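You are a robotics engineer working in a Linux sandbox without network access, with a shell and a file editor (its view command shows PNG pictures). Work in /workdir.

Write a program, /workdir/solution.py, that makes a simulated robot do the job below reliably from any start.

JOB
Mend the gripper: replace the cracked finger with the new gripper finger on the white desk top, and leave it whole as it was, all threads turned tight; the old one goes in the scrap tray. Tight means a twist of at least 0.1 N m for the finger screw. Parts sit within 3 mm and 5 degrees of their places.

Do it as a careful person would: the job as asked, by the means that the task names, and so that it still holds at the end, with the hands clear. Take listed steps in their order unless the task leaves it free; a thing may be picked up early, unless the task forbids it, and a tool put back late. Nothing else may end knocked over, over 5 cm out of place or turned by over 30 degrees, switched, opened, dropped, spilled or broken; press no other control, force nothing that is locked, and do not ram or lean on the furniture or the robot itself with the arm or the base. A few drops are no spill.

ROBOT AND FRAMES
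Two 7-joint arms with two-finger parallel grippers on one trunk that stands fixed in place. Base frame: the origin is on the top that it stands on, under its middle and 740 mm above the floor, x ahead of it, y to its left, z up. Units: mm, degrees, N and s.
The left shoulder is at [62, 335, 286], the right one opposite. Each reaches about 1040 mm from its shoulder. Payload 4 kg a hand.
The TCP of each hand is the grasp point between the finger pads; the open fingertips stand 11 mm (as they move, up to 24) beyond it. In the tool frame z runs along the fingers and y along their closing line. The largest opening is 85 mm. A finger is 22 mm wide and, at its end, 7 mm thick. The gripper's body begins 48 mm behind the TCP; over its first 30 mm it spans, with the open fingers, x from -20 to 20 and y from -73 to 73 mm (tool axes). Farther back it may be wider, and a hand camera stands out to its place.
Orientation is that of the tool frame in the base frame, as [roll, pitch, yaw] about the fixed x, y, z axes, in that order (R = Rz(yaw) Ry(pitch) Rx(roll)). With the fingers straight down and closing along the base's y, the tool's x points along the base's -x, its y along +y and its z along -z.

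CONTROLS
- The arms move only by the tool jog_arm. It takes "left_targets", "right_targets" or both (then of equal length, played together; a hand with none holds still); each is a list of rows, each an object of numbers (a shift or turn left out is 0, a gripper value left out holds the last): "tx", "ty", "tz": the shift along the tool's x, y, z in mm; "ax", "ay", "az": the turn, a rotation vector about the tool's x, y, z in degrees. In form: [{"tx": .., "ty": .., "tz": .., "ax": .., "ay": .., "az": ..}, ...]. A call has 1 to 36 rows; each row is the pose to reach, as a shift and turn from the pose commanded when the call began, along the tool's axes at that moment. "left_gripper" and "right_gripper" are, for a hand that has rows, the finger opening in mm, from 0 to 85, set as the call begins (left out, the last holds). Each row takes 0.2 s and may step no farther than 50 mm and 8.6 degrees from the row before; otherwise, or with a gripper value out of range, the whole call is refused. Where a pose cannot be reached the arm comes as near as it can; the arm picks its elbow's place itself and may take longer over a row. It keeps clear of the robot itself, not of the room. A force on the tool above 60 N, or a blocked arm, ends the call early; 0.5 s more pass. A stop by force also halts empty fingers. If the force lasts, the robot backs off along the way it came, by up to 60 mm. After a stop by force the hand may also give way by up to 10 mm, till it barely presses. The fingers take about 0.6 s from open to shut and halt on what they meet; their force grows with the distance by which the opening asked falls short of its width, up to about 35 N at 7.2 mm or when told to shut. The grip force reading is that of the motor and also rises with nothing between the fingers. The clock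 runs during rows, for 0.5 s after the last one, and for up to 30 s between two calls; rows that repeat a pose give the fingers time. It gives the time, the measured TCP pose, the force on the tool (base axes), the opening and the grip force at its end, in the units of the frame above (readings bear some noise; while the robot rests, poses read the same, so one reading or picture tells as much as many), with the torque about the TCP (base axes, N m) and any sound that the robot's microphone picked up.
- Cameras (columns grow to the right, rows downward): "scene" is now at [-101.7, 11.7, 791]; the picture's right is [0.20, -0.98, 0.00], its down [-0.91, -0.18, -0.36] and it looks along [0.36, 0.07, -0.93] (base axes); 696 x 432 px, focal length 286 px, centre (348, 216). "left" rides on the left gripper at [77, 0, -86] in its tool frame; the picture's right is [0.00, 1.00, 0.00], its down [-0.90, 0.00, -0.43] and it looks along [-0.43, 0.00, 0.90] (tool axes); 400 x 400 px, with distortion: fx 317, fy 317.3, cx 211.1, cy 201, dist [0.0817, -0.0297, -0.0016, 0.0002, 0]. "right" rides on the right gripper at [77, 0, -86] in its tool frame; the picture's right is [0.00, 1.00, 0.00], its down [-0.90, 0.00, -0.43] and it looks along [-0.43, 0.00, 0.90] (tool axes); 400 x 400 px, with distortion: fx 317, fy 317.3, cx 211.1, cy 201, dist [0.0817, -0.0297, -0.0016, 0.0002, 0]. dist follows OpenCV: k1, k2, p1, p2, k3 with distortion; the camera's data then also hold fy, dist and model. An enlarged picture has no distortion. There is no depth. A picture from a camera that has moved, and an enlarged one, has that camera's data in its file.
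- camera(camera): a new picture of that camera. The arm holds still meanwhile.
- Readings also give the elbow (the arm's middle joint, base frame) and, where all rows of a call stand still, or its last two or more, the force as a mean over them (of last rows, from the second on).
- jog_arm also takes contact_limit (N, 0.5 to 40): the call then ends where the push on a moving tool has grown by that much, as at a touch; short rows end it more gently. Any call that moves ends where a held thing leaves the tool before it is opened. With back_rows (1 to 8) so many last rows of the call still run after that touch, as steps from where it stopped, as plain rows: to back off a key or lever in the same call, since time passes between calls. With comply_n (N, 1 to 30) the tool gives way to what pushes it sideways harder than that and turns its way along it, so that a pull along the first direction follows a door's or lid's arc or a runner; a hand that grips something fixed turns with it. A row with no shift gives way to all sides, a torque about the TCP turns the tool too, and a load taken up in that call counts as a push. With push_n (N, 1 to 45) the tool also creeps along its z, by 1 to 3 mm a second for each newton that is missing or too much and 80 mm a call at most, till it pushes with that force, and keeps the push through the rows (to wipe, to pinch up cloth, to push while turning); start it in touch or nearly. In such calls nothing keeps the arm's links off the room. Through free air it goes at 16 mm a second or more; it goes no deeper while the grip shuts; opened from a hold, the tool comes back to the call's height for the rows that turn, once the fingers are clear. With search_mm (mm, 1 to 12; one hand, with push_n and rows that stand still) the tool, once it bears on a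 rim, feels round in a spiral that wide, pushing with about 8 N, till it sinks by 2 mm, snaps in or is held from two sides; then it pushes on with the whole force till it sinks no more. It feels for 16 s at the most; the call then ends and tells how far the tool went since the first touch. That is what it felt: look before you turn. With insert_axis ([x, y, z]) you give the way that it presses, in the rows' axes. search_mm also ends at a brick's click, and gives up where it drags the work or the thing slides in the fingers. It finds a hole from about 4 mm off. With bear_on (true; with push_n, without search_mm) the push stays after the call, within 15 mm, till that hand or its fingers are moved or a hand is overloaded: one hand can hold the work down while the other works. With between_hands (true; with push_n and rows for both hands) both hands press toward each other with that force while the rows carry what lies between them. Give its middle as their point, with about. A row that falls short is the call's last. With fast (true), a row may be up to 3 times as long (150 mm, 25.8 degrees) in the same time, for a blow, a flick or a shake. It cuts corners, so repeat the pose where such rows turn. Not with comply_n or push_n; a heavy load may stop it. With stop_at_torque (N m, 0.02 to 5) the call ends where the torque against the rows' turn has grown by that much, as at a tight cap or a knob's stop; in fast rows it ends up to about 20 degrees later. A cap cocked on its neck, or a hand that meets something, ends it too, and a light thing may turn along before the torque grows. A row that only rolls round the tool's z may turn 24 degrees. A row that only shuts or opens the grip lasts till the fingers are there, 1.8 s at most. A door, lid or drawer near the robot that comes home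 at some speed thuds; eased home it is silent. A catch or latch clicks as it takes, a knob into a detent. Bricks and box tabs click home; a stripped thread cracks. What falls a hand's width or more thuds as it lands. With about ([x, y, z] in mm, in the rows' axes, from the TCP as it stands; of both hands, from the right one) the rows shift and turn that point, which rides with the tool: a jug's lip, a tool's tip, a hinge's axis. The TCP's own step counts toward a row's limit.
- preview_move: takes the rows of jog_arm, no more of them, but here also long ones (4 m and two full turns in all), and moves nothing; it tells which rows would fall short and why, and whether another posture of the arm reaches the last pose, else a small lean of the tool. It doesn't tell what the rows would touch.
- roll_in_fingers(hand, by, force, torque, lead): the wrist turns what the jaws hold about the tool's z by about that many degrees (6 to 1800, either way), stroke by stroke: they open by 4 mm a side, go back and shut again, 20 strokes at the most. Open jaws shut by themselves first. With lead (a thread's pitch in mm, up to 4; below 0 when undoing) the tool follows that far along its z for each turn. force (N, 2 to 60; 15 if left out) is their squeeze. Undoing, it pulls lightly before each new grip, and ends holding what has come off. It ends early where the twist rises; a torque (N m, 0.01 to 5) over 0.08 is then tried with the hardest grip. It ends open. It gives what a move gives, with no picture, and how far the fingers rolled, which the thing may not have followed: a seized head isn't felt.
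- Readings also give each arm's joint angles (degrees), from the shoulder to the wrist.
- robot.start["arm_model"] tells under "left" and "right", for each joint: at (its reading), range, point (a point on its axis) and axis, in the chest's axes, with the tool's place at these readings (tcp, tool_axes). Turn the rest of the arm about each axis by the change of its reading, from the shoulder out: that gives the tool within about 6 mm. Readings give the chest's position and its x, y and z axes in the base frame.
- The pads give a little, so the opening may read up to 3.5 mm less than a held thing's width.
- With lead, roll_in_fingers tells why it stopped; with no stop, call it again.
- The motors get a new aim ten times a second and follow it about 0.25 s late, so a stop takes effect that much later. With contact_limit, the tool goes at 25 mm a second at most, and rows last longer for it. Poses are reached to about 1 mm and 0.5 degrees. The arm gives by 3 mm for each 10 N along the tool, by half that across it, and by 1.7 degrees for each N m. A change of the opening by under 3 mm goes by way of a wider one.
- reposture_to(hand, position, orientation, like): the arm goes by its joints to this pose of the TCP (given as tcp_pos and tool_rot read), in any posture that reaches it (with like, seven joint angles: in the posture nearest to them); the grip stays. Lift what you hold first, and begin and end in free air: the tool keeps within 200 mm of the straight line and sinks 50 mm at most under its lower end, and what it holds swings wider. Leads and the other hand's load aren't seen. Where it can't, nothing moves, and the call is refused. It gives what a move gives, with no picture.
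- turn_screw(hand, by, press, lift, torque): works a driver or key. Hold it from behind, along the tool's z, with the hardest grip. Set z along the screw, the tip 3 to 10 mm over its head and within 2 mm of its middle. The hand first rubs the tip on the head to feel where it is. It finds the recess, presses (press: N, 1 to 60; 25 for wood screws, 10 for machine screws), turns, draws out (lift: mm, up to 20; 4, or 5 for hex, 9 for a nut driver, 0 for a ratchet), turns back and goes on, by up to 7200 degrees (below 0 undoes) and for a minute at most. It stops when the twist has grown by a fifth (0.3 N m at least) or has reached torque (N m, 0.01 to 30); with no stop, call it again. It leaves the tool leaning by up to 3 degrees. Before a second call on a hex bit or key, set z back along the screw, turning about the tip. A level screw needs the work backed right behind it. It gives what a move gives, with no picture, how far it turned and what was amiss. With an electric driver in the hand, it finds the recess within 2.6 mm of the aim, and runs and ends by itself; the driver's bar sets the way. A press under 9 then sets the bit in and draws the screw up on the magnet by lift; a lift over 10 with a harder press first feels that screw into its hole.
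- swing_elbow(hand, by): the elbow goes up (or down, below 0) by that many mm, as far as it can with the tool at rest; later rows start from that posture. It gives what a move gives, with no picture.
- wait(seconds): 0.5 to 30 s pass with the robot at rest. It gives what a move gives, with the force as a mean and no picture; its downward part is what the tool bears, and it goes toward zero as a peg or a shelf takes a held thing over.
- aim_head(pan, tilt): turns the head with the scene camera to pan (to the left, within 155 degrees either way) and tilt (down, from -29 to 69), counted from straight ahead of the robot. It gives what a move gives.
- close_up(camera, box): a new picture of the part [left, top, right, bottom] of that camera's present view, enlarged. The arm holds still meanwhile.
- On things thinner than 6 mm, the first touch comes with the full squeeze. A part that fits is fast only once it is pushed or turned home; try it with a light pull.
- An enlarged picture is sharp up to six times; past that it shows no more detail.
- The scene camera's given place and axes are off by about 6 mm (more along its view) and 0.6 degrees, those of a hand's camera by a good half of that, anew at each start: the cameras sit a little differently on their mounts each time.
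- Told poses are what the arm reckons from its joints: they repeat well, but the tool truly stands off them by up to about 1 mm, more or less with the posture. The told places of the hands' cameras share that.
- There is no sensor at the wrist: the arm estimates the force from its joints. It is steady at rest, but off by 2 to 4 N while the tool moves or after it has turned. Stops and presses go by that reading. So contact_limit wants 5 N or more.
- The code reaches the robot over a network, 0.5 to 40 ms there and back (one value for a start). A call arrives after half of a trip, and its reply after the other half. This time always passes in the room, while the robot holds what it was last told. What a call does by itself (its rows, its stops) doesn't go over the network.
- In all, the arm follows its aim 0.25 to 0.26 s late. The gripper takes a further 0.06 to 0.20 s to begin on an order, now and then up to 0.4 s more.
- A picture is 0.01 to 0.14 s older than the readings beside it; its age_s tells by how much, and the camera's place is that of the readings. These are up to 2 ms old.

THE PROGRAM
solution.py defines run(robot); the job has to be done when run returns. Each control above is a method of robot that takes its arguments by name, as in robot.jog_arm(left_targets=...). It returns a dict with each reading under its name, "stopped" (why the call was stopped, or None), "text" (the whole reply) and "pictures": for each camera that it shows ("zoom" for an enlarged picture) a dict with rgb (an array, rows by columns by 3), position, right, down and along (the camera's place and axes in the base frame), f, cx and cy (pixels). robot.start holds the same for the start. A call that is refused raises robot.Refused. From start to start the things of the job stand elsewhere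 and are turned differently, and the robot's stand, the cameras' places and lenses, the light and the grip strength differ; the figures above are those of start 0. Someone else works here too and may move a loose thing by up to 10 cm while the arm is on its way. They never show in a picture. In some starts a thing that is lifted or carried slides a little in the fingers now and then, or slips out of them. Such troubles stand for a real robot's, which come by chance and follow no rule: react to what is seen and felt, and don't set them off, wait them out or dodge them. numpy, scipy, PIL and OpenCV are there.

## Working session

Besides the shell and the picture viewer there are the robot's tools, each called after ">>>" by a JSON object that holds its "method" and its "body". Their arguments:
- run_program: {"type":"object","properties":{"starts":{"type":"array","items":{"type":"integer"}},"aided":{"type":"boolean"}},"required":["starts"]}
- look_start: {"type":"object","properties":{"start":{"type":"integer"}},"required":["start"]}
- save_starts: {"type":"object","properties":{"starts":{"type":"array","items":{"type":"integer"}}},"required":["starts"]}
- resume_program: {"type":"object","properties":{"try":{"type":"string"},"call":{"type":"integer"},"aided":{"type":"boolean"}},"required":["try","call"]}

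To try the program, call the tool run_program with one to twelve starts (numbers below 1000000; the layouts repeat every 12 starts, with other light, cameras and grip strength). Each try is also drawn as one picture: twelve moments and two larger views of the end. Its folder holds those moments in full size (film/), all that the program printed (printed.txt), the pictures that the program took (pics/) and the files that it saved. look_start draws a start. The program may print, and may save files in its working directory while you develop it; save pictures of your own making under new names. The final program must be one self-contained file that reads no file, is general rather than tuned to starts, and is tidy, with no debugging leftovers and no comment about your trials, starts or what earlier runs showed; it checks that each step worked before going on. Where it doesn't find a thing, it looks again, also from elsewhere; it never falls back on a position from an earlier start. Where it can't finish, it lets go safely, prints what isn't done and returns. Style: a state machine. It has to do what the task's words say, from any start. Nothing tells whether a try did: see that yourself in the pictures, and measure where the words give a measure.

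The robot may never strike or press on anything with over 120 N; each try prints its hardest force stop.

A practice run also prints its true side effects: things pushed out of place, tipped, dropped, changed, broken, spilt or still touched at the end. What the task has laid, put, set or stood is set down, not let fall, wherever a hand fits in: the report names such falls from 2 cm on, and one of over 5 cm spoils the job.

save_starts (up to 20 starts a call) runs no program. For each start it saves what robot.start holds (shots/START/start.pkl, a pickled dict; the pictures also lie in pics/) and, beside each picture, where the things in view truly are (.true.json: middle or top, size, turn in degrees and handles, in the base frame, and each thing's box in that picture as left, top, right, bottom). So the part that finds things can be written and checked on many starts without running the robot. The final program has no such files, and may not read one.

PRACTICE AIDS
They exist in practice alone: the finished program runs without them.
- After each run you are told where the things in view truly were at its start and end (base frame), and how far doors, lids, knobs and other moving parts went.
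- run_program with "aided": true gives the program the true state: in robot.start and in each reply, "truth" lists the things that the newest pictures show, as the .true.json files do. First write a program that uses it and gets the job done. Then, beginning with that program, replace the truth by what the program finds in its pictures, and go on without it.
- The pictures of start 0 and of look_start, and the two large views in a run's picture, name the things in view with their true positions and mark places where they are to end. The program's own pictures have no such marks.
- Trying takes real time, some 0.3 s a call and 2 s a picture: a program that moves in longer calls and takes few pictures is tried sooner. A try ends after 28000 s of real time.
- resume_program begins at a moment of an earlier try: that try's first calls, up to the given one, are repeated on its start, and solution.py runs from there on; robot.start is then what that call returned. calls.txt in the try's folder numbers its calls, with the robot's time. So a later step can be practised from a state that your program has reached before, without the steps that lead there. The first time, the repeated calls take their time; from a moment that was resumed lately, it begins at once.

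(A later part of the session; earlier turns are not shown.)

```bash
cd /workdir && cat src/c_vision.py
```

```text
# ---------------------------------------------------------------- pictures

def camera_pose(picture):
    axes = np.column_stack([picture[name] for name in ("right", "down", "along")])
    return frame(picture["position"], Rotation.from_matrix(axes).as_matrix())


def smoothed(mask, operation, width):
    kernel = cv2.getStructuringElement(cv2.MORPH_ELLIPSE, (int(width) | 1,) * 2)
    return cv2.morphologyEx(mask.astype(np.uint8), operation, kernel) > 0


class View:
    """An enlarged picture with its pinhole camera and its white-balanced colours."""

    def __init__(self, picture, correction, white):
        self.told = camera_pose(picture)
        self.pose = self.told @ correction
        self.focal, self.centre = picture["f"], np.array([picture["cx"], picture["cy"]]) - 0.5
        self.rgb = (cv2.GaussianBlur(picture["rgb"].astype(np.float32), (0, 0), 1.0) + 4) / white
        red, green, blue = np.moveaxis(np.log(self.rgb), -1, 0)
        self.redness, self.yellowness = red - green, green - blue
        grey = (np.abs(self.redness) < 0.12) & (np.abs(self.yellowness) < 0.15)
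        self.rgb /= np.percentile(self.rgb[grey, 1] if grey.mean() > 0.1 else self.rgb.max(-1), 75)
        self.light, self.excess = self.rgb.max(-1), self.rgb[..., 0] - self.rgb[..., 2]

    def mask(self, colour):
        (least_red, most_red), (least_yellow, most_yellow) = COLOURS[colour]
        mask = ((self.redness > least_red) & (self.redness < most_red) & (self.light > 0.2)
                & (self.yellowness > least_yellow) & (self.yellowness < most_yellow))
        return smoothed(mask, cv2.MORPH_OPEN, 3)

    def pixels(self, points):
        local = (np.asarray(points) - self.pose[:3, 3]) @ self.pose[:3, :3]
        return self.centre + self.focal * local[..., :2] / np.maximum(local[..., 2:], 1.0)

    def ray(self, pixel):
        return self.pose[:3, :3] @ np.r_[(np.asarray(pixel) - self.centre) / self.focal, 1]

    def ground(self, pixel, height):
        """The point at this height that shows at the pixel."""
        ray = self.ray(pixel)
        return self.pose[:3, 3] + ray * (height - self.pose[2, 3]) / min(ray[2], -0.05)

    def pixel_size(self, point):
        return abs((point - self.pose[:3, 3]) @ self.pose[:3, 2]) / self.focal

    def sample(self, image, points):
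        """The image's values where these points show."""
        columns, rows = np.moveaxis(self.pixels(points), -1, 0)
        return ndimage.map_coordinates(image.astype(np.float32), (rows, columns), order=1, mode="nearest")

    def blobs(self, mask, height, least, most, span=0.0, whole=True):
        """(pixels, middle) of each patch of the mask whose area in mm2 lies in the range.

        Two patches within span of each other with something dark between them also count as one."""
        labels = ndimage.label(ndimage.binary_fill_holes(mask))[0]

        def within(patches, smallest):
            blobs = [(pixels, self.ground(pixels.mean(0), height)) for pixels in patches]
            return [(pixels, middle) for pixels, middle in blobs if smallest < len(pixels) * self.pixel_size(middle) ** 2 < most]

        if whole:
            labels[np.isin(labels, np.r_[labels[[0, -1]].ravel(), labels[:, [0, -1]].ravel()])] = 0
        pieces = within([np.c_[where[::-1]] for where in ndimage.value_indices(labels, ignore_value=0).values()], least / 6)
        pairs = [np.vstack([one, other]) for (one, here), (other, there) in itertools.combinations(pieces, 2)
                 if norm(here - there) < span and self.sample(self.light, np.linspace(here, there, 20)).min() < 0.38]
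        return within([pixels for pixels, _ in pieces] + pairs, least)


class Eye:
    """A camera, with the correction of its told place once that is known."""

    def __init__(self, name, link, carrier=np.eye(4)):
        picture = link.robot.start["pictures"][name]
        self.name, self.link = name, link
        self.size = np.array(picture["rgb"].shape[1::-1])
        self.focal, self.centre = picture["f"], np.array([picture["cx"], picture["cy"]])
        self.mount = inverse(carrier) @ camera_pose(picture)
        self.correction = np.eye(4)
        self.whites = []            # the colour of the desk in each wide view so far

    def view(self, picture):
        return View(picture, self.correction, np.median(self.whites, axis=0))

    def picture(self, low, high):
        box = [int(round(value)) for value in (*low, *high)]
        return self.link.call("close_up", camera=self.name, box=box)["pictures"]["zoom"]

    def wide(self):
        picture = self.picture((0, 0), self.size)
        rgb = picture["rgb"].reshape(-1, 3).astype(np.float32) + 4
        bright = rgb[rgb[:, 1] >= np.percentile(rgb[:, 1], 70)]
        self.whites.append(np.median(bright / bright[:, 1:2], axis=0))
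        return self.view(picture)

    def close(self, carrier, point, half):
        """A view of what lies within so many mm of the point."""
        local = apply(inverse(carrier @ self.mount @ self.correction), point)
        radius = np.clip(self.focal * half / max(local[2], 1), self.size.min() / 12, self.size.min() / 2)
        middle = np.clip(self.centre + self.focal * local[:2] / max(local[2], 1), radius, self.size - radius)
        return self.view(self.picture(middle - radius, middle + radius))

    def panorama(self, corners):
        """One sharp view, pieced together from four, of the ground that these corners span."""
        pixels = np.clip(self.wide().pixels(corners), 0, self.size)
        tile = self.size * min((np.ptp(pixels, axis=0) / self.size).max(), 1) / 2
        middle = np.clip((pixels.min(0) + pixels.max(0)) / 2, tile, self.size - tile)
        tiles = [self.picture(np.maximum(low - 2, 0), np.minimum(low + tile + 2, self.size))
                 for low in middle - tile * np.array([(0, 0), (0, 1), (1, 0), (1, 1)])]
        centre = np.max([(tile["cx"], tile["cy"]) for tile in tiles], 0)
        canvas = np.zeros((*self.size[::-1] * 2, 3), np.uint8)
        for tile in tiles:
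            scale = tiles[0]["f"] / tile["f"]
            placing = np.c_[np.eye(2) * scale, centre - scale * np.array([tile["cx"], tile["cy"]])]
            cv2.warpAffine(tile["rgb"], placing, canvas.shape[1::-1], canvas, cv2.INTER_NEAREST, cv2.BORDER_TRANSPARENT)
        return self.view(dict(tiles[0], rgb=canvas, cx=centre[0], cy=centre[1]))


# ---------------------------------------------------------------- the things and how they are found
# A finger's frame lies under the middle of its foot; x points away from its upright.
# A screw's lies under its head, z toward the head. The screwdriver's lies at its rear end, x toward the tip.

def prism(profile, width):
    return np.array([(x, y, z) for x, z in profile for y in (-width / 2, width / 2)], float)


def rod(profile):
    return np.array([apply(turn(z=angle), (radius, 0, z)) for radius, z in profile for angle in range(0, 360, 30)])


def resting(solids, rotation):
    """The frame of solids that lie so turned on a level, with their middle above the origin."""
    corners = apply(rotation, np.vstack(solids))
    return shift(*-corners[:, :2].mean(0), -corners[:, 2].min()) @ rotation


COLOURS = {"orange": ((0.38, 1.2), (0.28, 2.0)), "tan": ((0.14, 0.42), (0.11, 0.6)),
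           "red": ((0.5, 2.5), (-0.3, 0.3)), "green": ((-1.5, -0.18), (0.15, 1.2)),
           "pale": ((-0.1, 0.1), (-0.13, 0.13))}
FINGER = [prism([(-32, 0), (32, 0), (32, 8), (-32, 8)], 24),
          prism([(-29, 8), (-15, 8), (-23, 70), (-29, 70)], 24)]
PAD = prism([(-31.6, 39), (-29, 39), (-29, 70), (-31.6, 70)], 23)      # black, on the upright's front
FINGER_RESTS = [resting(FINGER, rotation) for rotation in
                (turn(), turn(x=90), turn(x=-90), turn(y=-90), turn(y=131.5))]
FOOT = 8.0                      # thickness of a finger's foot
HOLES = np.array([(20, 0, FOOT), (-2, 0, FOOT)], float)     # the outer and the inner one
POCKET_FLOOR = 74.0
OTHER_FINGER = shift(x=-98) @ turn(z=180)
TRAY = [prism([(-68, 0), (68, 0), (70, 28), (-70, 28)], 109)]
TRAY_FLOOR = 4.0
HOLE_WIDTH, HEAD_WIDTH = 7.4, 10.5
HEAD_RIM = 3.0                  # height of the visible rim of a screw's head over its underside
SHANK = 13.0                    # length of a screw under its head
SCREW = [rod([(5.25, 0), (5.25, HEAD_RIM), (4.2, 4)]), rod([(3, 0), (3, 1 - SHANK), (2.2, -SHANK)])]
SCREW_TILT = 77.0               # of a lying screw
SCREW_RESTS = [shift(z=5.1) @ turn(y=-SCREW_TILT), shift(z=4) @ turn(y=180)]
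HANDLE = [(apply(turn(y=90), rod(profile)), green) for profile, green in (
    ([(9, 0), (14.5, 4), (16.2, 12), (16.2, 24)], True), ([(16.2, 24), (16.2, 60), (12.3, 85)], False),
    ([(12.3, 85), (12.8, 96), (11, 104), (6, 107)], True))]
DRIVER_DIP = 3.0                # a lying screwdriver points so far down
CAP, NECK, DRIVER_LENGTH = 12.0, 90.0, 204.0    # from the screwdriver's rear end to its green parts and to its tip


class Canvas:
    """A coarse copy of some pixels of a view, against which solids are drawn."""

    def __init__(self, view, pixels, margin):
        size = np.ptp(pixels, axis=0) + 1
        self.view, self.scale, self.corner = view, min(1.0, 70 / size.max()), pixels.min(0) - margin
        seen = np.zeros(size[::-1] + 2 * margin, np.float32)
        seen[tuple((pixels - self.corner).T[::-1])] = 1
        seen = cv2.resize(seen, None, fx=self.scale, fy=self.scale, interpolation=cv2.INTER_AREA)
        self.seen = cv2.GaussianBlur(seen, (0, 0), 1.0)
        columns, rows = (self.corner[axis] + (np.arange(seen.shape[1 - axis]) + 0.5) / self.scale for axis in (0, 1))
        self.pictured = np.outer((rows > 0) & (rows < view.light.shape[0]), (columns > 0) & (columns < view.light.shape[1]))

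    def draw(self, pose, parts):
        """Parts are (corners, whether they have the colour), the hindmost first."""
        canvas = np.zeros(self.seen.shape, np.uint8)
        for corners, coloured in parts:
            outline = (self.view.pixels(apply(pose, corners)) - self.corner + 0.5) * self.scale - 0.5
            cv2.fillConvexPoly(canvas, cv2.convexHull(np.int32(outline * 16)), 255 * coloured, cv2.LINE_AA, 4)
        return cv2.GaussianBlur(canvas.astype(np.float32) / 255 * self.pictured, (0, 0), 1.0)

    def overlap(self, drawing):
        return 2 * (drawing * self.seen).sum() / ((drawing ** 2).sum() + (self.seen ** 2).sum())

    def middle(self, drawing):
        moments = cv2.moments(drawing)
        return (np.array([moments["m10"], moments["m01"]]) / max(moments["m00"], 1e-6) + 0.5) / self.scale - 0.5 + self.corner


def descend(misfit, guess, steps):
    """(least misfit, its place) near the guess."""
    simplex = guess + np.vstack([np.zeros(len(steps)), np.diag(steps)])
    fit = minimize(misfit, guess, method="Nelder-Mead", options={"initial_simplex": simplex, "xatol": 0.15, "fatol": 1e-4})
    return fit.fun, fit.x


def match(view, blob, solids, rests, height, pad=None, doubt=lambda pose: 0.0):
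    """(overlap less doubt, pose) of the placement of the solids on a level that best explains the blob."""
    pixels, middle = blob
    canvas = Canvas(view, pixels, int(np.ptp(pixels, axis=0).max() * 0.4) + 4)
    found = []
    for rest in rests:
        def placed(place):
            return level((*place[:2], height), place[2]) @ rest

        def drawn(place):
            pose = placed(place)
            padded = pad is not None and (view.pose[:3, 3] - pose[:3, 3]) @ pose[:3, 0] < pad[:, 0].min()
            return canvas.draw(pose, [(corners, True) for corners in solids] + [(pad, False)] * int(padded))

        def misfit(place):
            return 1 - canvas.overlap(drawn(place))

        guesses = [np.r_[(2 * middle - view.ground(canvas.middle(drawn((*middle[:2], yaw))), middle[2]))[:2], yaw]
                   for yaw in range(0, 360, 15)]
        for guess in sorted(guesses, key=misfit)[:3 if rest is rests[0] else 2]:
            lack, place = descend(misfit, guess, (2, 2, 6))
            found.append((1 - lack - doubt(placed(place)) - 0.015 * (rest is not rests[0]), placed(place)))
    return max(found, key=lambda each: each[0])


def find_fingers(view, colour, height=0.0, rests=FINGER_RESTS):
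    def lacks_hole(pose):
        """The two legs are much alike in outline; the foot is the one with holes."""
        sight = unit(apply(inverse(pose), view.pose[:3, 3]) - HOLES[0])
        hole = HOLES[0] * (1, 1, sight[2] > 0)
        upright = cv2.convexHull(np.float32(view.pixels(apply(pose, FINGER[1]))))
        if abs(sight[2]) < 0.4 or sight[2] > 0 <= cv2.pointPolygonTest(upright, tuple(view.pixels(apply(pose, hole))), False):
            return 0.0
        face = view.sample(view.excess, apply(pose, [hole + (x, y, 0) for x in range(-7, 8) for y in range(-7, 8)]))
        dark, light = np.percentile(face, (6, 60))
        return 0.06 * np.clip((dark / max(light, 0.05) - 0.8) / 0.1, 0, 1)

    mask = smoothed(view.mask(colour), cv2.MORPH_CLOSE, 7 if colour == "tan" else 1)
    return [match(view, blob, FINGER, rests, height, PAD, lacks_hole) for blob in view.blobs(mask, height + 18, 500, 4500, 75)]


def find_loose_fingers(view, colour, seat):
    """Fingers on the seat, in the tray or on the desk, but not the gripper's other one."""
    def off_the_gripper(pose):
        middles = [apply(mounted, (-10, 0, 18)) for mounted in (seat, seat @ OTHER_FINGER)]
        return norm(view.ground(view.pixels(apply(pose, (-10, 0, 18))), middles[0][2]) - middles).min() > 40

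    def amid_red(pose):
        middle = apply(pose, (-10, 0, 18))
        around = [apply(level((*middle[:2], 0), yaw), (reach, 0, 0)) for yaw in range(0, 360, 15) for reach in (22, 32)]
        red, bare = view.sample(view.mask("red"), around).mean(), view.sample(view.mask("pale"), around).mean()
        return red > max(bare, 0.15)

    found = [each for each in find_fingers(view, colour, POCKET_FLOOR, FINGER_RESTS[:1]) if distance(each[1], seat) < 30]
    for height in (0.0, TRAY_FLOOR):
        found += [(score, pose) for score, pose in find_fingers(view, colour, height)
                  if off_the_gripper(pose) and amid_red(pose) == (height == TRAY_FLOOR)]
    return found


def find_trays(view):
    return [match(view, blob, TRAY, [turn()], 0.0) for blob in view.blobs(view.mask("red"), 15, 10000, 24000, whole=False)]


def find_mounts(view):
    """Poses of a mounted tan finger that faces an orange one."""
    tan = view.mask("tan")
    found = []
    for overlap, intact in find_fingers(view, "orange", POCKET_FLOOR, FINGER_RESTS[:1]):
        cracked = intact @ OTHER_FINGER
        foot = [(x, y, FOOT) for x in (-10, 6, 9, 12, 28) for y in (-8, -4, 4, 8)]
        found.append((overlap * min(1.0, 0.5 + view.sample(tan, apply(cracked, foot)).mean()), cracked))
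    return found


def find_drivers(view):
    """Lying screwdrivers: a green neck between a dark grip and a shaft."""
    green = view.mask("green")
    handle = green | (view.light < 0.45)
    yaws = np.arange(0, 360, 1.5)
    axes = np.array([(turn(z=yaw) @ turn(y=DRIVER_DIP))[:3, 0] for yaw in yaws])
    found = []
    for _, collar in view.blobs(green, 14, 200, 3000):
        sight = unit(view.pose[:3, 3] - collar)
        sideways = unit(np.cross(axes, sight))

        def mean(image, along, across, which=slice(None)):
            """Means along the axis, for each yaw and each distance from the axis."""
            points = (collar + np.subtract(along, NECK)[:, None, None, None] * axes[which][:, None]
                      + np.array(across)[:, None] * sideways[which][:, None])
            return view.sample(image, points).mean(0)

        behind = np.arange(14, 62, 4)
        fit = mean(handle, behind, np.arange(-15, 16, 2)).mean(1) - mean(handle, behind, (-21, -19, -17, 17, 19, 21)).mean(1)
        best = [np.argmax(fit)]
        yaw = yaws[best][0] + np.average(wrap(yaws - yaws[best]), weights=np.maximum(fit - 0.9 * fit[best], 0) + 1e-12)
        grip = mean(handle & ~green, np.arange(36, 60, 3), (-5, 0, 5), best).mean()
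        cap = min(1.0, mean(green, np.arange(-16, 20, 2), (-8, -4, 4, 8), best).mean() / 0.08)
        cuts = np.array([mean(view.light, [along], np.arange(-10, 10.1, 0.5), best)[0] for along in range(122, 200, 2)])
        streaks = np.abs(cuts - ndimage.median_filter(cuts, (1, 27), mode="nearest"))[:, 10:-10].max(1)
        shaft = min(1.0, (streaks > 0.06).mean() / 0.5)
        lean = axes[best][0] @ sight / sight[2]
        pose = level((*collar[:2], 13), yaw) @ turn(y=DRIVER_DIP) @ shift(x=-NECK + 9 * min(lean, 0))
        if sight[2] > 0.35:
            found.append((grip * (0.8 + 0.2 * cap) * (0.7 + 0.3 * shaft), pose))
    return found


def fit_driver(views):
    """(overlap, pose) of a screwdriver in any attitude, from several views of its handle."""
    greens = {view: [pixels for pixels, _ in view.blobs(view.mask("green"), 60, 20, 4000, whole=False)] for view in views}
    canvases = [Canvas(view, np.vstack(patches), 70) for view, patches in greens.items() if patches]

    def placed(values):
        return level(values[:3], values[3]) @ turn(y=values[4]) @ shift(x=-CAP)

    def misfit(values):
        pose, lacks = placed(values), []
        for canvas in canvases:
            view = canvas.view
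            parts = sorted(HANDLE, key=lambda part: -norm(apply(pose, part[0].mean(0)) - view.pose[:3, 3]))
            lacks.append(1 - canvas.overlap(canvas.draw(pose, parts)))
        lowest = min(values[2] - 15, apply(pose, (DRIVER_LENGTH, 0, 0))[2])
        return np.mean(lacks) + min(max(lowest, 0) / 300, 0.06) + (min(lowest, 0) / 30) ** 2

    guesses = []
    for pair in itertools.combinations(views, 2):
        origins = np.array([view.pose[:3, 3] for view in pair])
        for patches in itertools.product(*(greens[view] for view in pair)):
            rays = unit(np.array([view.ray(pixels.mean(0)) for view, pixels in zip(pair, patches)]))
            ends = origins + rays * np.linalg.lstsq(rays.T * (1, -1), origins[1] - origins[0], rcond=None)[0][:, None]
            if norm(ends[0] - ends[1]) < 12 and 0 < ends[0, 2] < 260 and all(norm(ends[0] - each[:3]) > 12 for each in guesses):
                guesses.append(min((np.r_[ends.mean(0), yaw, dip] for yaw in range(0, 360, 12)
                                    for dip in (-50, -25, 0, 20, 40, 55, 70)), key=misfit))
    fits = [descend(misfit, guess, (4, 4, 6, 8, 8)) for guess in sorted(guesses, key=misfit)[:3]]
    lack, values = min(fits, key=lambda fit: fit[0], default=(1, np.zeros(5)))
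    return 1 - lack, placed(values)


def find_specks(view):
    """Points where something as small as a screw stands out from the desk or from the tray's floor."""
    shades = np.uint8(np.clip(np.log(view.rgb) * 60 + 200, 0, 255))
    ground = cv2.medianBlur(shades, int(32 / view.pixel_size(view.ground(view.centre, 0))) | 1)
    odd = cv2.absdiff(shades, ground).max(-1) / 60
    even = (view.mask("pale") & (view.light > 0.5) | view.mask("red")) & (odd < 0.17)
    around = np.array([turn(z=angle)[:3, 0] * 17 for angle in range(0, 360, 15)])
    specks = [(view.sample(even, middle + around).mean(), middle)
              for _, middle in view.blobs(smoothed(odd > 0.3, cv2.MORPH_CLOSE, 3), 4, 35, 300)]
    return [(0.8 * evenness, frame(middle * (1, 1, 0)) @ SCREW_RESTS[0]) for evenness, middle in specks]


def find_screws(view):
    """Loose screws: in an enlarged view by their glinting facets and threads, else as mere specks."""
    size = view.pixel_size(view.ground(view.centre, 0))
    if size > 0.3:
        return find_specks(view)
    edges = np.max([ndimage.gaussian_gradient_magnitude(np.log(view.rgb[..., colour]), 0.25 / size) for colour in (0, 1)], 0)
    steel = ndimage.binary_fill_holes(smoothed(edges / size > 0.14, cv2.MORPH_CLOSE, 1.6 / size))
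    steel = smoothed(smoothed(steel, cv2.MORPH_OPEN, 2.5 / size), cv2.MORPH_ERODE, 0.6 / size)
    height = TRAY_FLOOR if view.mask("red").mean() > 0.4 else 0.0
    return [match(view, blob, SCREW, SCREW_RESTS, height) for blob in view.blobs(steel, height + 4, 60, 260)]


def find_bare(view):
    """A map of how far around there is nothing but even, pale ground."""
    light, redness, yellowness = (view.sample(image, GROUND) for image in (view.light, view.redness, view.yellowness))
    edges = ndimage.morphological_gradient(np.log(light), size=3)
    pixels = view.pixels(GROUND)
    bare = ((light > 0.5) & (edges < 0.15) & (np.abs(redness) < 0.1) & (np.abs(yellowness) < 0.13)
            & (pixels > 0).all(-1) & (pixels < view.light.shape[::-1]).all(-1))
    return CELL * ndimage.distance_transform_edt(np.pad(bare, 1))[1:-1, 1:-1]


def find_circles(view, pose, middles, diameter, leeway):
    """Screw heads or holes on a finger's foot, looked for about these points of the finger's frame.

    Returns their places in the base frame and how clear each is, from 0 to about 1."""
    cell, radius = 0.15, diameter / 2
    span = np.arange(-leeway - radius - 3, leeway + radius + 3.01, cell)
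    grid = np.stack([*np.meshgrid(span, span, indexing="ij"), np.zeros((len(span),) * 2)], -1)
    tops = np.array([view.sample(view.excess, apply(pose, middle + grid)) for middle in middles])
    tops /= max(np.percentile(tops, 90), 0.1)
    near = np.arange(-int((radius + 2) / cell), int((radius + 2) / cell) + 1) * cell
    outward = np.hypot(*np.meshgrid(near, near)) - radius
    ring = outward * np.exp(-(outward / 0.7) ** 2) / np.maximum(outward + radius, 1)
    edges = np.array([cv2.filter2D(top, -1, ring / ring[ring > 0].sum()) for top in tops])
    together = ndimage.maximum_filter(edges, (1, 13, 13)).mean(0) * (np.abs(grid).max(-1) <= leeway)
    common = grid[np.unravel_index(together.argmax(), together.shape)]
    places, strengths = [], []
    for middle, edge in zip(middles, edges):
        edge = edge * (norm(grid - common) < 2.8)
        weights = np.maximum(edge - 0.93 * edge.max(), 0) + 1e-12
        places.append(middle + np.average(grid.reshape(-1, 3), 0, weights.ravel()))
        strengths.append(edge.max())
    return apply(pose, places), np.array(strengths)


def find_bit(views, size):
    """The pixel where the held screwdriver's black tip ends, from views of it over changing ground.

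    size is the width of a pixel at the tip."""
    light = np.max([view.light for view in views], axis=0)
    dark = np.maximum(1 - light / np.median(light), 0)

    def box(width, height, right=0.0, down=0.0):
        mean = ndimage.uniform_filter(dark, (int(height / size), int(width / size)))
        return ndimage.shift(mean, (-down / size, -right / size), order=0, cval=1)

    fit = box(6, 2) - np.max([box(9, 2, down=-5), box(2, 4, right=-5), box(2, 4, right=5)], axis=0)
    row, column = np.unravel_index(fit.argmax(), fit.shape)
    if fit[row, column] < 0.25:
        return None
    corner = np.array([column - int(4.5 / size), row - int(5 / size)])
    black = dark[corner[1]:row + int(1 / size), corner[0]:column + int(4.5 / size)] > 0.55 * box(6, 2)[row, column]
    columns = np.nonzero(black.sum(0) > 2)[0]
    middle = (columns[0] + columns[-1]) / 2
    if not 5.3 < np.ptp(columns) * size < 7.2:
        return None
    return corner + (middle, black.argmax(0)[columns[np.abs(columns - middle) * size < 2.7]].mean() - 0.5)


def adjust(sightings, guess):
    """The camera's correction and the seat's pose that explain several views of the seat's two screws."""
    def unpack(values):
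        return frame(values[:3]) @ turn(*values[3:6]), level((*values[6:8], POCKET_FLOOR), values[8])

    def residuals(values):
        correction, seat = unpack(values)
        heads = apply(seat, HOLES + (0, 0, HEAD_RIM))
        errors = []
        for view, pixels in sightings:
            view.pose = view.told @ correction
            errors.append((view.pixels(heads) - pixels).ravel() * view.pixel_size(heads[0]))
        return np.r_[np.concatenate(errors) / 0.12, values[:6] / (2, 2, 5, 0.35, 0.35, 0.35)]

    fit = least_squares(residuals, np.r_[np.zeros(6), guess[:2, 3], heading(guess[:3, 0])])
    residuals(fit.x)
    return (*unpack(fit.x), 0.12 * np.abs(fit.fun[:-6]).max())
```

```bash
cd /workdir && ls dev && cat dev/mkdev.sh dev/mk.sh dev/snap.py dev/spy.py dev/x1.py dev/p1.py dev/p3.py dev/env.py
```

```text
c1.py
data.py
dbg.py
e1.py
e10.py
e11.py
e12.py
e13.py
e14.py
e15.py
e16.py
e17.py
e18.py
e19.py
e2.py
e20.py
e21.py
e3.py
e4.py
e5.py
e6.py
e7.py
e8.py
e9.py
env.py
g1.py
g2.py
g3.py
k1.py
k2.py
lib.py
mk.sh
mkdev.sh
p1.py
p2.py
p3.py
rec.py
res.py
snap.py
spy.py
src_046
sub.py
t1.py
v1.py
v2.py
v3.py
v4.py
v4.sh
v5.py
v6.py
v7.py
x1.py
#!/bin/bash
# usage: mkdev.sh [snapshot.pkl|-] [extra files]
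cd /workdir; S=$1; shift
echo "" > /tmp/res.py
if [ -n "$S" ] && [ "$S" != "-" ]; then python3 -c "
import base64,zlib;print('RESUME=%r'%base64.b64encode(zlib.compress(open('$S','rb').read())).decode())" > /tmp/res.py; fi
dev/mk.sh dev/dbg.py dev/rec.py dev/snap.py dev/spy.py /tmp/res.py "$@"
#!/bin/bash
# usage: mk.sh extra files... ; builds solution.py from all of src + given files
cd /workdir; cat src/*.py "$@" > solution.py; python3 -m py_compile solution.py

# ---- snapshots for resume_program (development only)
import pickle,io,base64,zlib,traceback,time as _time
class _P(pickle.Pickler):
    def persistent_id(s,o):
        if o is s.robot: return 'robot'
        if isinstance(o,type) and globals().get(o.__name__) is o and o.__module__==Hand.__module__: return o.__name__
class _U(pickle.Unpickler):
    def persistent_load(s,k): return s.robot if k=='robot' else globals()[k]
def _snap(job):
    L=job.bench.link; L.readings.pop('pictures',None); f=io.BytesIO(); p=_P(f); p.robot=L.robot; p.dump(job)
    open('snap_%04d_%s.pkl'%(getattr(L,'n',0),job.state),'wb').write(f.getvalue())
def _wrap(name):
    f=getattr(Job,name)
    def g(self):
        L=self.bench.link
        if self.state==name:
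            print('== %s call %d t %.0f cpu %.0f'%(name,getattr(L,'n',0),L.readings['time_s'],_time.process_time())); L.tag=name; _snap(self)
            if name in STOP_AT: return 'done'
        return f(self)
    setattr(Job,name,g)
STOP_AT=(); RESUME=None; PATCH=None
for _n,_f in list(vars(Job).items()):
    if callable(_f) and getattr(_f,'__code__',None) and _f.__code__.co_argcount==1 and _n not in('run','decide','finished','steps','next_step') and not _n.startswith('_'): _wrap(_n)
def run(robot):
    if RESUME:
        u=_U(io.BytesIO(zlib.decompress(base64.b64decode(RESUME)))); u.robot=robot; job=u.load(); job.bench.link.readings.update(robot.start); upgrade(job)
    else: job=Job(robot)
    if PATCH: PATCH(job)
    try: job.run()
    except Exception: print(traceback.format_exc()[-900:])
    print('end call',job.bench.link.n,'t',job.bench.link.readings['time_s'])
def upgrade(job):
    b=job.bench
    if not hasattr(b,'misses'):
        b.misses=[]; b.room.middle=apply(b.places['seat'],BOXES['seat'][0][0])
        for h in b.hands:
            side=np.sign(h.arm.shoulder[1])
            h.parkings+=[level((*h.arm.shoulder[:2],430),side*o)@downward((r,0,0),0) for o,r in((30,190),(60,190))]
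_up0=upgrade
def upgrade(job):
    _up0(job); b=job.bench
    if not hasattr(job,'stages'):
        job.stages=set(); job.checked=set(); b.room.ground=[]; job.driver.entries=[]
        for h in b.hands: h.shunned=[]
        if job.driver.home is not None: b.room.ground+=[(job.driver.home@frame(m),hf) for m,hf in BOXES['screwdriver']]
        for t in list(b.room.things):
            if all(hf[2]==0 for _,hf in b.room.things[t]): b.lifted(t)
_up1=upgrade
def upgrade(job):
    _up1(job); b=job.bench
    if not hasattr(b.room,'remote'):
        r=b.room; r.remote=np.full(GROUND.shape[:2],1e4); r.bare=np.zeros(GROUND.shape[:2])
        keep=dict(r.things); r.things={k:v for k,v in keep.items() if k in('seat','tray')}; r.things['g']=r.ground[:3]; r.claim(r.things); r.things=keep
        for t in keep: r.claim([t],15)
        b.bare=np.array(b.bare,float)
        for p in b.bare: r.bare=np.maximum(r.bare,48-norm(GROUND-p))

# ---- logs of inner results (development only)
def _spy(cls,name,show):
    f=getattr(cls,name)
    def g(self,*a,**k):
        r=f(self,*a,**k)
        try: show(self,r,*a,**k)
        except Exception as e: log('spy',name,repr(e))
        return r
    setattr(cls,name,g)
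def _pp(p): return '%s yaw %.1f tilt %.0f'%(p[:3,3].round(1),heading(p[:3,0]),np.degrees(np.arccos(np.clip(p[2,2],-1,1))))
_spy(Bench,'candidates',lambda s,r,thing,view: log('CAND',thing,[(round(float(a),2),_pp(b)) for a,b in r[:3]]))
_spy(Bench,'calibrate',lambda s,r,h: print('CAL',h.name,_pp(s.seats[h]) if h in s.seats else None,np.r_[difference(np.eye(4),s.eyes[h].correction)]))
_spy(Screwdriver,'measure',lambda s,r: print('TIP',s.tip,'azimuth',s.azimuth))
_spy(Screwdriver,'aim_at',lambda s,r,i: print('AIM',i,apply(inverse(s.bench.seats[s.hand]),s.place)-HOLES[i]))
_spy(Screwdriver,'stroke',lambda s,r,i,*a,**k: log('STROKE h %.2f'%s.heights[i],'stop',r,'swing %.0f'%wrap(heading(s.hand.pose[:3,0])-s.azimuth),'torque',s.hand.reading('wrist_torque'),'tip',s.tip,'place',apply(inverse(s.bench.seats[s.hand]),s.place)-HOLES[i],'room %.0f'%s.hand.elbow_room(s.hand.joints)))
_spy(Screwdriver,'set_in',lambda s,r,*a: log('IN',s.tip_offset(s.hand.pose),'aim',s.tip_offset(s.hand.aim)))
_spy(Screwdriver,'meeting',lambda s,r,*a: log('MEET',r[0].cost,r[1].cost,r[0].poses[1][:3,3],r[1].poses[1][:3,2]))
_spy(Hand,'press',lambda s,r,*a: log('PRESS short %.2f'%r))

def _exp(self):
    b=self.bench
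    for h in b.hands: h.park(h.other.body())
    b.panorama()
    P=np.array([145,-238,4.])
    b.head.close(np.eye(4),P,40)
    for h in b.hands:
        for height,az,lean in ((330,0,0),(150,0,0),(90,0,0),(90,90,0),(90,-90,0),(110,0,-40),(110,180,40)):
            pose=frame(P)@turn(z=az)@turn(y=lean)@downward((0,0,height),0)
            o=option(h,[pose],opening=22)
            print(h.name,height,az,lean,o.cost)
            if o.cost<12:
                try: h.go(pose,o.joints)
                except Blocked: continue
                h.release(22); b.eyes[h].wide(); b.view(h,P,22)
                print([ (t['centre'],t['yaw'],t['tilt']) for t in truth(b.link,'finger screw') if t['centre'][2]<10])
    print([t for t in truth(b.link,'finger screw') if t['centre'][2]<10])
    return 'done'
Job.exp=_exp
def PATCH(job): job.state='exp'
exec(open('/workdir/dev/v5.py').read().split("if __name__")[0])
import time,os
class Fake:
    start=pickle.load(open('/workdir/shots/1/start.pkl','rb'))
PANO={0:'046_start48',1:'046_start49',2:'046_start50',3:'046_start63',4:'046_start64',5:'046_start53',6:'045_start54',7:'045_start55',8:'046_start68',9:'045_start57',10:'045_start58',11:'046_start59'}
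def bare_for(k):
    f='/workdir/pics/bare%d.npy'%k
    if not os.path.exists(f): np.save(f,find_bare(pano(PANO[k])))
    return np.load(f)
def bench_for(k):
    J=Job(Fake); b=J.bench; C,N,Dr,H,T=LAYOUTS[k]
    b.note('seat',level((*C[:2],74),C[2])); b.note('new finger',level((*N[:2],0),N[2])); b.note('tray',level((*T[:2],0),T[2]))
    b.note('screwdriver',level((*Dr[:2],13),Dr[2])@shift(-12)@turn(y=3)@shift(-90))
    b.room.claim(b.room.things); bare=bare_for(k); b.room.bare=bare; b.bare=GROUND[::5, ::5][bare[::5, ::5] > 48]
    for h in b.hands:
        b.seats[h]=b.places['seat']; b.link.readings[h.name+'_joint angles']=j=h.plan([h.home])[1][0]
        b.link.readings[h.name+'_tcp_pos']=h.home[:3,3]; b.link.readings[h.name+'_tool_rot']=Rotation.from_matrix(h.home[:3,:3]).as_euler('xyz',degrees=True); h.aim=h.pose
    return J,b
exec(open('/workdir/dev/p2.py').read())
def L(g): return 'az%d lean %d'%(0 if g[1,1]<0 else 180,round(np.degrees(np.arctan2(-g[0,2],-g[2,2]))))
if __name__=='__main__':
  for k in range(12):
    J,b=bench_for(k); t=time.time()
    if k in(2,3): del b.seats[b.hands[1]]
    d=J.driver; W={}
    d.pick_up=lambda f: W.update({h.other:f(h,None)+least(d.desk_options(h,b.places['screwdriver'])) for h in b.hands})
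    J.pick_driver()
    w=min(W,key=W.get); w.held='screwdriver'; b.lifted('screwdriver')
    places=J.tray_places(b.places['tray']); options=[]
    for hand,(penalty,grasp) in itertools.product(b.seats,finger_grasps()):
        here=J.at_seat(hand,grasp,FINGER_OPEN); there,pl=min(((from_above(hand,place@grasp,FINGER_OPEN,['old finger'],cost).cost,place) for cost,place in places),key=lambda x:x[0])
        options.append(here._replace(cost=here.cost+there+penalty+hand.busy,detail=(grasp,pl)))
    o=min(options,key=lambda o:o.cost)
    n=min(J.new_finger_ways(b.places['new finger']),key=lambda o:o.cost,default=None)
    b.note('old finger',o.detail[1])
    S=[min(J.transfers(o.detail[1],pinches(i),SCREW_OPEN,['old finger']),key=lambda o:o.cost) for i in (0,1)]
    f=lambda o,g=None:'%s %.1f %s'%(o.hand.name[0],o.cost,L(o.detail if g is None else g)) if o else None
    print(k,'worker',w.name[0],{h.name[0]:round(float(c),1) for h,c in W.items()},'| old',f(o,o.detail[0]),'yaw %d'%heading(o.detail[1][:3,0]),'| new',f(n),'| screws',f(S[0]),f(S[1]),round(time.time()-t,1))
    if k in(4,7):
        t=time.time()
        o=min(J.stopovers('new finger',b.places['new finger'],J.new_finger_ways),key=lambda o:o.cost); print('   stop',f(o,o.detail[0]),o.detail[1][:3,3],heading(o.detail[1][:3,0]),time.time()-t)
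import sys; sys.path.insert(0,'/workdir/dev')
import glob as _g
for _f in sorted(_g.glob('/workdir/src/*.py')): exec(compile(open(_f).read(),_f,'exec'))
from data import *
np.set_printoptions(precision=2,suppress=True,linewidth=190)
def tool(p,h=None):
    h=h or p['camera']; r=p['readings']; return frame(r[h+'_tcp_pos'],Rotation.from_euler('xyz',r[h+'_tool_rot'],degrees=True).as_matrix())
def white_of(P,cam):
    W=[]
    for p in P:
        if p['camera']==cam and p['f']<400:
            rgb=p['rgb'].reshape(-1,3).astype(np.float32)+4; b=rgb[rgb[:,1]>=np.percentile(rgb[:,1],70)]; W.append(np.median(b/b[:,1:2],axis=0))
    return np.median(W,axis=0) if W else np.float32([1.05,1,0.9])
def views(run,corr=None):
    P=load(run); W={c:white_of(P,c) for c in('scene','left','right')}
    for p in P: p['white']=W[p['camera']]
    return P
def V(p,c=np.eye(4)): return View(p,c,p['white'])
def snapshot(path):
    import io
    class R:
        start=pickle.load(open('/workdir/shots/1/start.pkl','rb'))
    class U(pickle.Unpickler):
        def persistent_load(s,k): return R if k=='robot' else globals()[k]
    return U(open(_g.glob('/workdir/runs/'+path)[0],'rb')).load()
```

```bash
cd /workdir && grep -h -o "stopped.\{0,160\}left the tool.\{0,100\}" runs/046_start*/log.txt | head -5; grep -h -B1 -A1 "left the tool" runs/046_start*/log.txt | cut -c1-330 | head -20; echo; grep -v "^==" runs/046_start63/printed.txt | cut -c1-170 | head -50; cat dev/dbg.py dev/rec.py dev/p2.py dev/v6.py
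```

```text
stopped (left hand): the held thing left the tool; the commanded pose is now the measured one ['heard: thud', 'stopped (left hand): the held thing left the tool; the commanded pose is now the measured one']
stopped (right hand): the held thing left the tool; the commanded pose is now the measured one ['heard: thud', 'stopped (right hand): the held thing left the tool; the commanded pose is now the measured one']
stopped (right hand): the held thing left the tool; the commanded pose is now the measured one ['stopped (right hand): the held thing left the tool; the commanded pose is now the measured one']
stopped (right hand): the held thing left the tool; the commanded pose is now the measured one ['heard: thud', 'stopped (right hand): the held thing left the tool; the commanded pose is now the measured one']
== take_old_finger call 252 t 501 cpu 11
  253 repos t 507.0 l [294.9, 377.8, 443.7] [179.9, -0.3, 16.4] F [0.0, -1.6, 0.6] op 0.0 20.4 q [-6, -10, 4, 90, 1, 99, -6] like [-30, -15, 0, 89, 0, 106, 0] STOP stopped (left hand): the held thing left the tool; the commanded pose is now the measured one ['heard: thud', 'stopped (left hand): the held thing left the tool; the 
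take_old_finger: the screwdriver has slipped out of the fingers
--
  313 repos t 602.3 r [252.2, -159.0, 308.0] [180.0, 0.0, -90.1] F [-0.6, -0.1, -1.7] op 10.8 24.8 q [85, -9, 37, 113, 6, 74, -140] like [93, -9, 43, 112, 6, 75, -142]  
  314 repos t 604.3 r [201.8, -101.0, 210.3] [179.9, -0.2, -89.7] F [0.6, 0.1, -0.2] op 0.0 20.1 q [108, 2, 52, 125, -2, 54, -144] like [117, 9, 62, 127, -10, 50, -138] STOP stopped (right hand): the held thing left the tool; the commanded pose is now the measured one ['heard: thud', 'stopped (right hand): the held thing left th
set_screw: the screw has slipped out of the fingers
--
MEET 3.9038652911578553 0.44554023055951825 [210.68  27.5  243.72] [-0.01  0.57 -0.82]
  526 repos t 1010.2 r [168.2, -21.3, 255.5] [-170.5, -19.8, 41.5] F [0.0, 0.5, -0.1] op 0.0 19.6 q [34, -9, -32, 128, -8, 38, -18] like [46, -7, 0, 132, -42, 37, 49] STOP stopped (right hand): the held thing left the tool; the commanded pose is now the measured one ['stopped (right hand): the held thing left the tool; the comma
pass_driver_back: the screwdriver has slipped out of the fingers
--
  211 repos t 477.7 r [374.8, -283.0, 497.4] [175.5, 4.9, 53.4] F [0.6, -2.4, -0.9] op 31.2 32.9 q [12, 3, -3, 68, 7, 109, 41] like [15, 3, 0, 69, 7, 109, 41]  
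  212 repos t 480.7 r [225.8, -424.3, 469.9] [-180.0, -0.1, -29.4] F [1.7, -0.9, -0.7] op 0.0 30.1 q [-28, -15, 1, 89, 0, 106, 0] like [-30, -15, 0, 89, 0, 106, 0] STOP stopped (right hand): the held thing left the tool; the commanded pose is now the measured one ['heard: thud', 'stopped (right hand): the held thing left the too
take_old_finger: the screwdriver has slipped out of the fingers

CAL right [ 189.1 -268.9   74. ] yaw -90.2 tilt 0 [-0.61  2.94 -0.46  0.26 -0.14  0.02]
CAL left [ 190.6 -269.4   74. ] yaw -89.9 tilt 0 [ 0.33  1.5   3.52  0.09 -0.01 -0.05]
TIP [  4.03  -0.5  156.07] azimuth 10.090995260996635
AIM 0 [-0.24  0.4   0.  ]
AIM 1 [0.21 0.36 0.  ]
   REFUSED reposture_to reposture_to was refused: it found no way there; nothing moved
   REFUSED reposture_to reposture_to was refused: it found no way there; nothing moved
   REFUSED reposture_to reposture_to was refused: it found no way there; nothing moved
   REFUSED reposture_to reposture_to was refused: it found no way there; nothing moved
   REFUSED reposture_to reposture_to was refused: it found no way there; nothing moved
   REFUSED reposture_to reposture_to was refused: it found no way there; nothing moved
short -0.48888739433601835
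short -0.3888873943360245
align_new_finger: no arm can reach to look at the finger
align_new_finger: no arm can reach to look at the finger
align_new_finger: no arm can reach to look at the finger
align_new_finger: no arm can reach to look at the finger
holes [[-0.16 -0.22  0.  ]
 [-0.25 -0.2   0.  ]] [0.63 0.58]
heads [[ 2.63 -0.12  8.  ]
 [ 2.35  0.46  8.  ]] [0.58 0.45]
try 0 0 0.0999999999999962
in -1.000000000000004
heads [[2.6  0.09 8.  ]
 [2.25 0.14 8.  ]] [0.13 0.45]
try 0 0 0.05563837233729885
in -0.7443616276626999
TIP [  3.89  -0.89 155.97] azimuth 10.090995260996635
AIM 1 [-0.07  0.38  0.  ]
AIM 0 [-0.13  0.35  0.  ]
AIM 1 [-0.01  0.39  0.  ]
TIP [  5.35  -0.31 155.54] azimuth 10.090995260996635
AIM 0 [0.35 0.46 0.  ]
AIM 1 [0.14 0.37 0.  ]
The gripper is mended.
end call 556 t 1131.9

# ---- development only
np.set_printoptions(precision=2,suppress=True,linewidth=190)
_call=Link.call
_print=print
def log(*a):
    with open('log.txt','a') as f: _print(*a,file=f)
def print(*a): log(*a); _print(*a)
def _logged(self,control,**k):
    self.n=getattr(self,'n',0)+1
    try: o=_call(self,control,**k)
    except Trouble as t:
        self.n-=1; print('   REFUSED',control,t); raise
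    h=k.get('hand') or ('left' if 'left_targets' in k else 'right' if 'right_targets' in k else None)
    if control=='preview_move': log(self.n,control,o['text'][:300]); return o
    if h and h+'_tcp_pos' in o:
        extra=[l for l in o['text'].split('\n') if not any(l.startswith(p) for p in('left_','right_','time_s','chest','head pan','truth','left joints','right joints','stopped in'))]
        log(' ',self.n,control[:5],'t',o['time_s'],h[0],o[h+'_tcp_pos'],o[h+'_tool_rot'],'F',o[h+'_wrist_force'],'op',o[h+'_opening'],o[h+'_grasp_force'],'q',[round(x) for x in o[h+'_joint angles']],('like '+str([round(x) for x in k['like']])) if 'like' in k else '','STOP '+o['stopped'][:110] if o['stopped'] else '',extra or '')
    else: log(' ',self.n,control,k.get('camera',''),'t',o.get('time_s'))
    return o
Link.call=_logged
def truth(link,name): return [t for t in link.readings.get('truth',[]) if name in t['name']]

# ---- recording of pictures with the truth (development only)
import pickle
_rec=[]
_call2=Link.call
def _recorded(self,control,**k):
    o=_call2(self,control,**k)
    if control in('close_up','camera'):
        key='zoom' if control=='close_up' else k['camera']; p=dict(o['pictures'][key])
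        p['png']=cv2.imencode('.png',p.pop('rgb')[...,::-1])[1].tobytes()
        p.update(tag=getattr(self,'tag',''),camera=k['camera'],control=control,truth=o.get('truth'),n=getattr(self,'n',0),
                 readings={a:b for a,b in self.readings.items() if a.startswith(('left_','right_','time'))})
        with open('rec.pkl','ab') as f: pickle.dump(p,f)
    return o
Link.call=_recorded
exec(open('/workdir/dev/p1.py').read())
def why(h,b,poses,opening,load=NOTHING,ignore=()):
    joints=h.arm.postures(np.array(poses)); st=h.arm.strain(joints).max(0)+np.repeat(SWIVELS**2*2,2)
    cost,j=h.plan(poses,opening=opening,load=load,near=ignore)
    if not np.isfinite(cost): j=joints[:,np.argmin(st)]
    if np.isnan(j).any(): return 'out of reach'
    tb=h.tool_balls(opening,load); c,r=h.arm.balls(j,tb)
    H=c[...,2]
    G={'unknown':np.max([H-LOW_ROOM,0.9*(95+0.45*H-look_up(b.room.remote,c)),look_up(b.room.bare,c)-8],0),'desk':np.where(np.arange(len(r))<BODY,H,999),'sides':np.minimum(c[...,1]-b.room.sides[0],b.room.sides[1]-c[...,1])}
    for n,boxes in list(b.room.things.items())+[('mastb',MAST_BOXES)]:
        for i,(pose,half) in enumerate(boxes):
            G[n+str(i)]=norm(np.maximum(np.abs(apply(inverse(pose),c))-half,0))
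            if n in ignore: G[n+str(i)][...,BODY:]=999
    for n,balls in (('mast',MAST_BALLS),('ocol',h.other.arm.column),('oup',h.other.arm.upright),('own',h.arm.column)):
        G[n]=(norm(c[...,None,:]-balls[:,:3])-balls[:,3]).min(-1)
    G['own'][...,:8]=999
    L=sorted(((g-r).min(),n,np.unravel_index((g-r).argmin(),g.shape)) for n,g in G.items())[:3]
    return 'cost %.1f strain %.1f'%(cost,h.arm.strain(j).max()),[(np.round(float(g)),n,tuple(map(int,i))) for g,n,i in L],j[-1].round()
exec(open('/workdir/dev/env.py').read())
import sys,time
rs=sum((runs(p) for p in sys.argv[1:]),[])
for r in rs:
    for p in views(r):
        if p['camera']=='scene' or not p['truth'] or p['control']!='close_up': continue
        v=V(p)
        for t in p['truth']:
            if 'finger' not in t['name'] or 'screw' in t['name'] or t['foot_top_z'][0]>80 or t['tilt']>2: continue
            h=t['foot_top_z'][0]; pose=level((*t['centre'][:2],h),t['yaw'])
            px=v.pixels(apply(pose,np.vstack(FINGER)))
            if px.min()<0 or px.max()>400 or px[:,1].max()>250 and p['f']<400: continue
            t0=time.time(); F=find_fingers(v,'tan' if 'crack' in t['name'] else 'orange',h,FINGER_RESTS if h<10 else FINGER_RESTS[:1])
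            F=[f for f in F if norm(f[1][:2,3]-pose[:2,3])<60]
            cam=apply(inverse(pose),v.pose[:3,3])
            if F:
                s,q=max(F,key=lambda f:f[0]); o,a=difference(pose,q)
                print(r,p['n'],t['name'][:5],h,'f%.0f'%p['f'],'cam',cam.round(),'score %.2f'%s,o.round(1),a.round(),len(F),'%.1fs'%(time.time()-t0))
            else: print(r,p['n'],t['name'][:5],h,'cam',cam.round(),'NONE')
```

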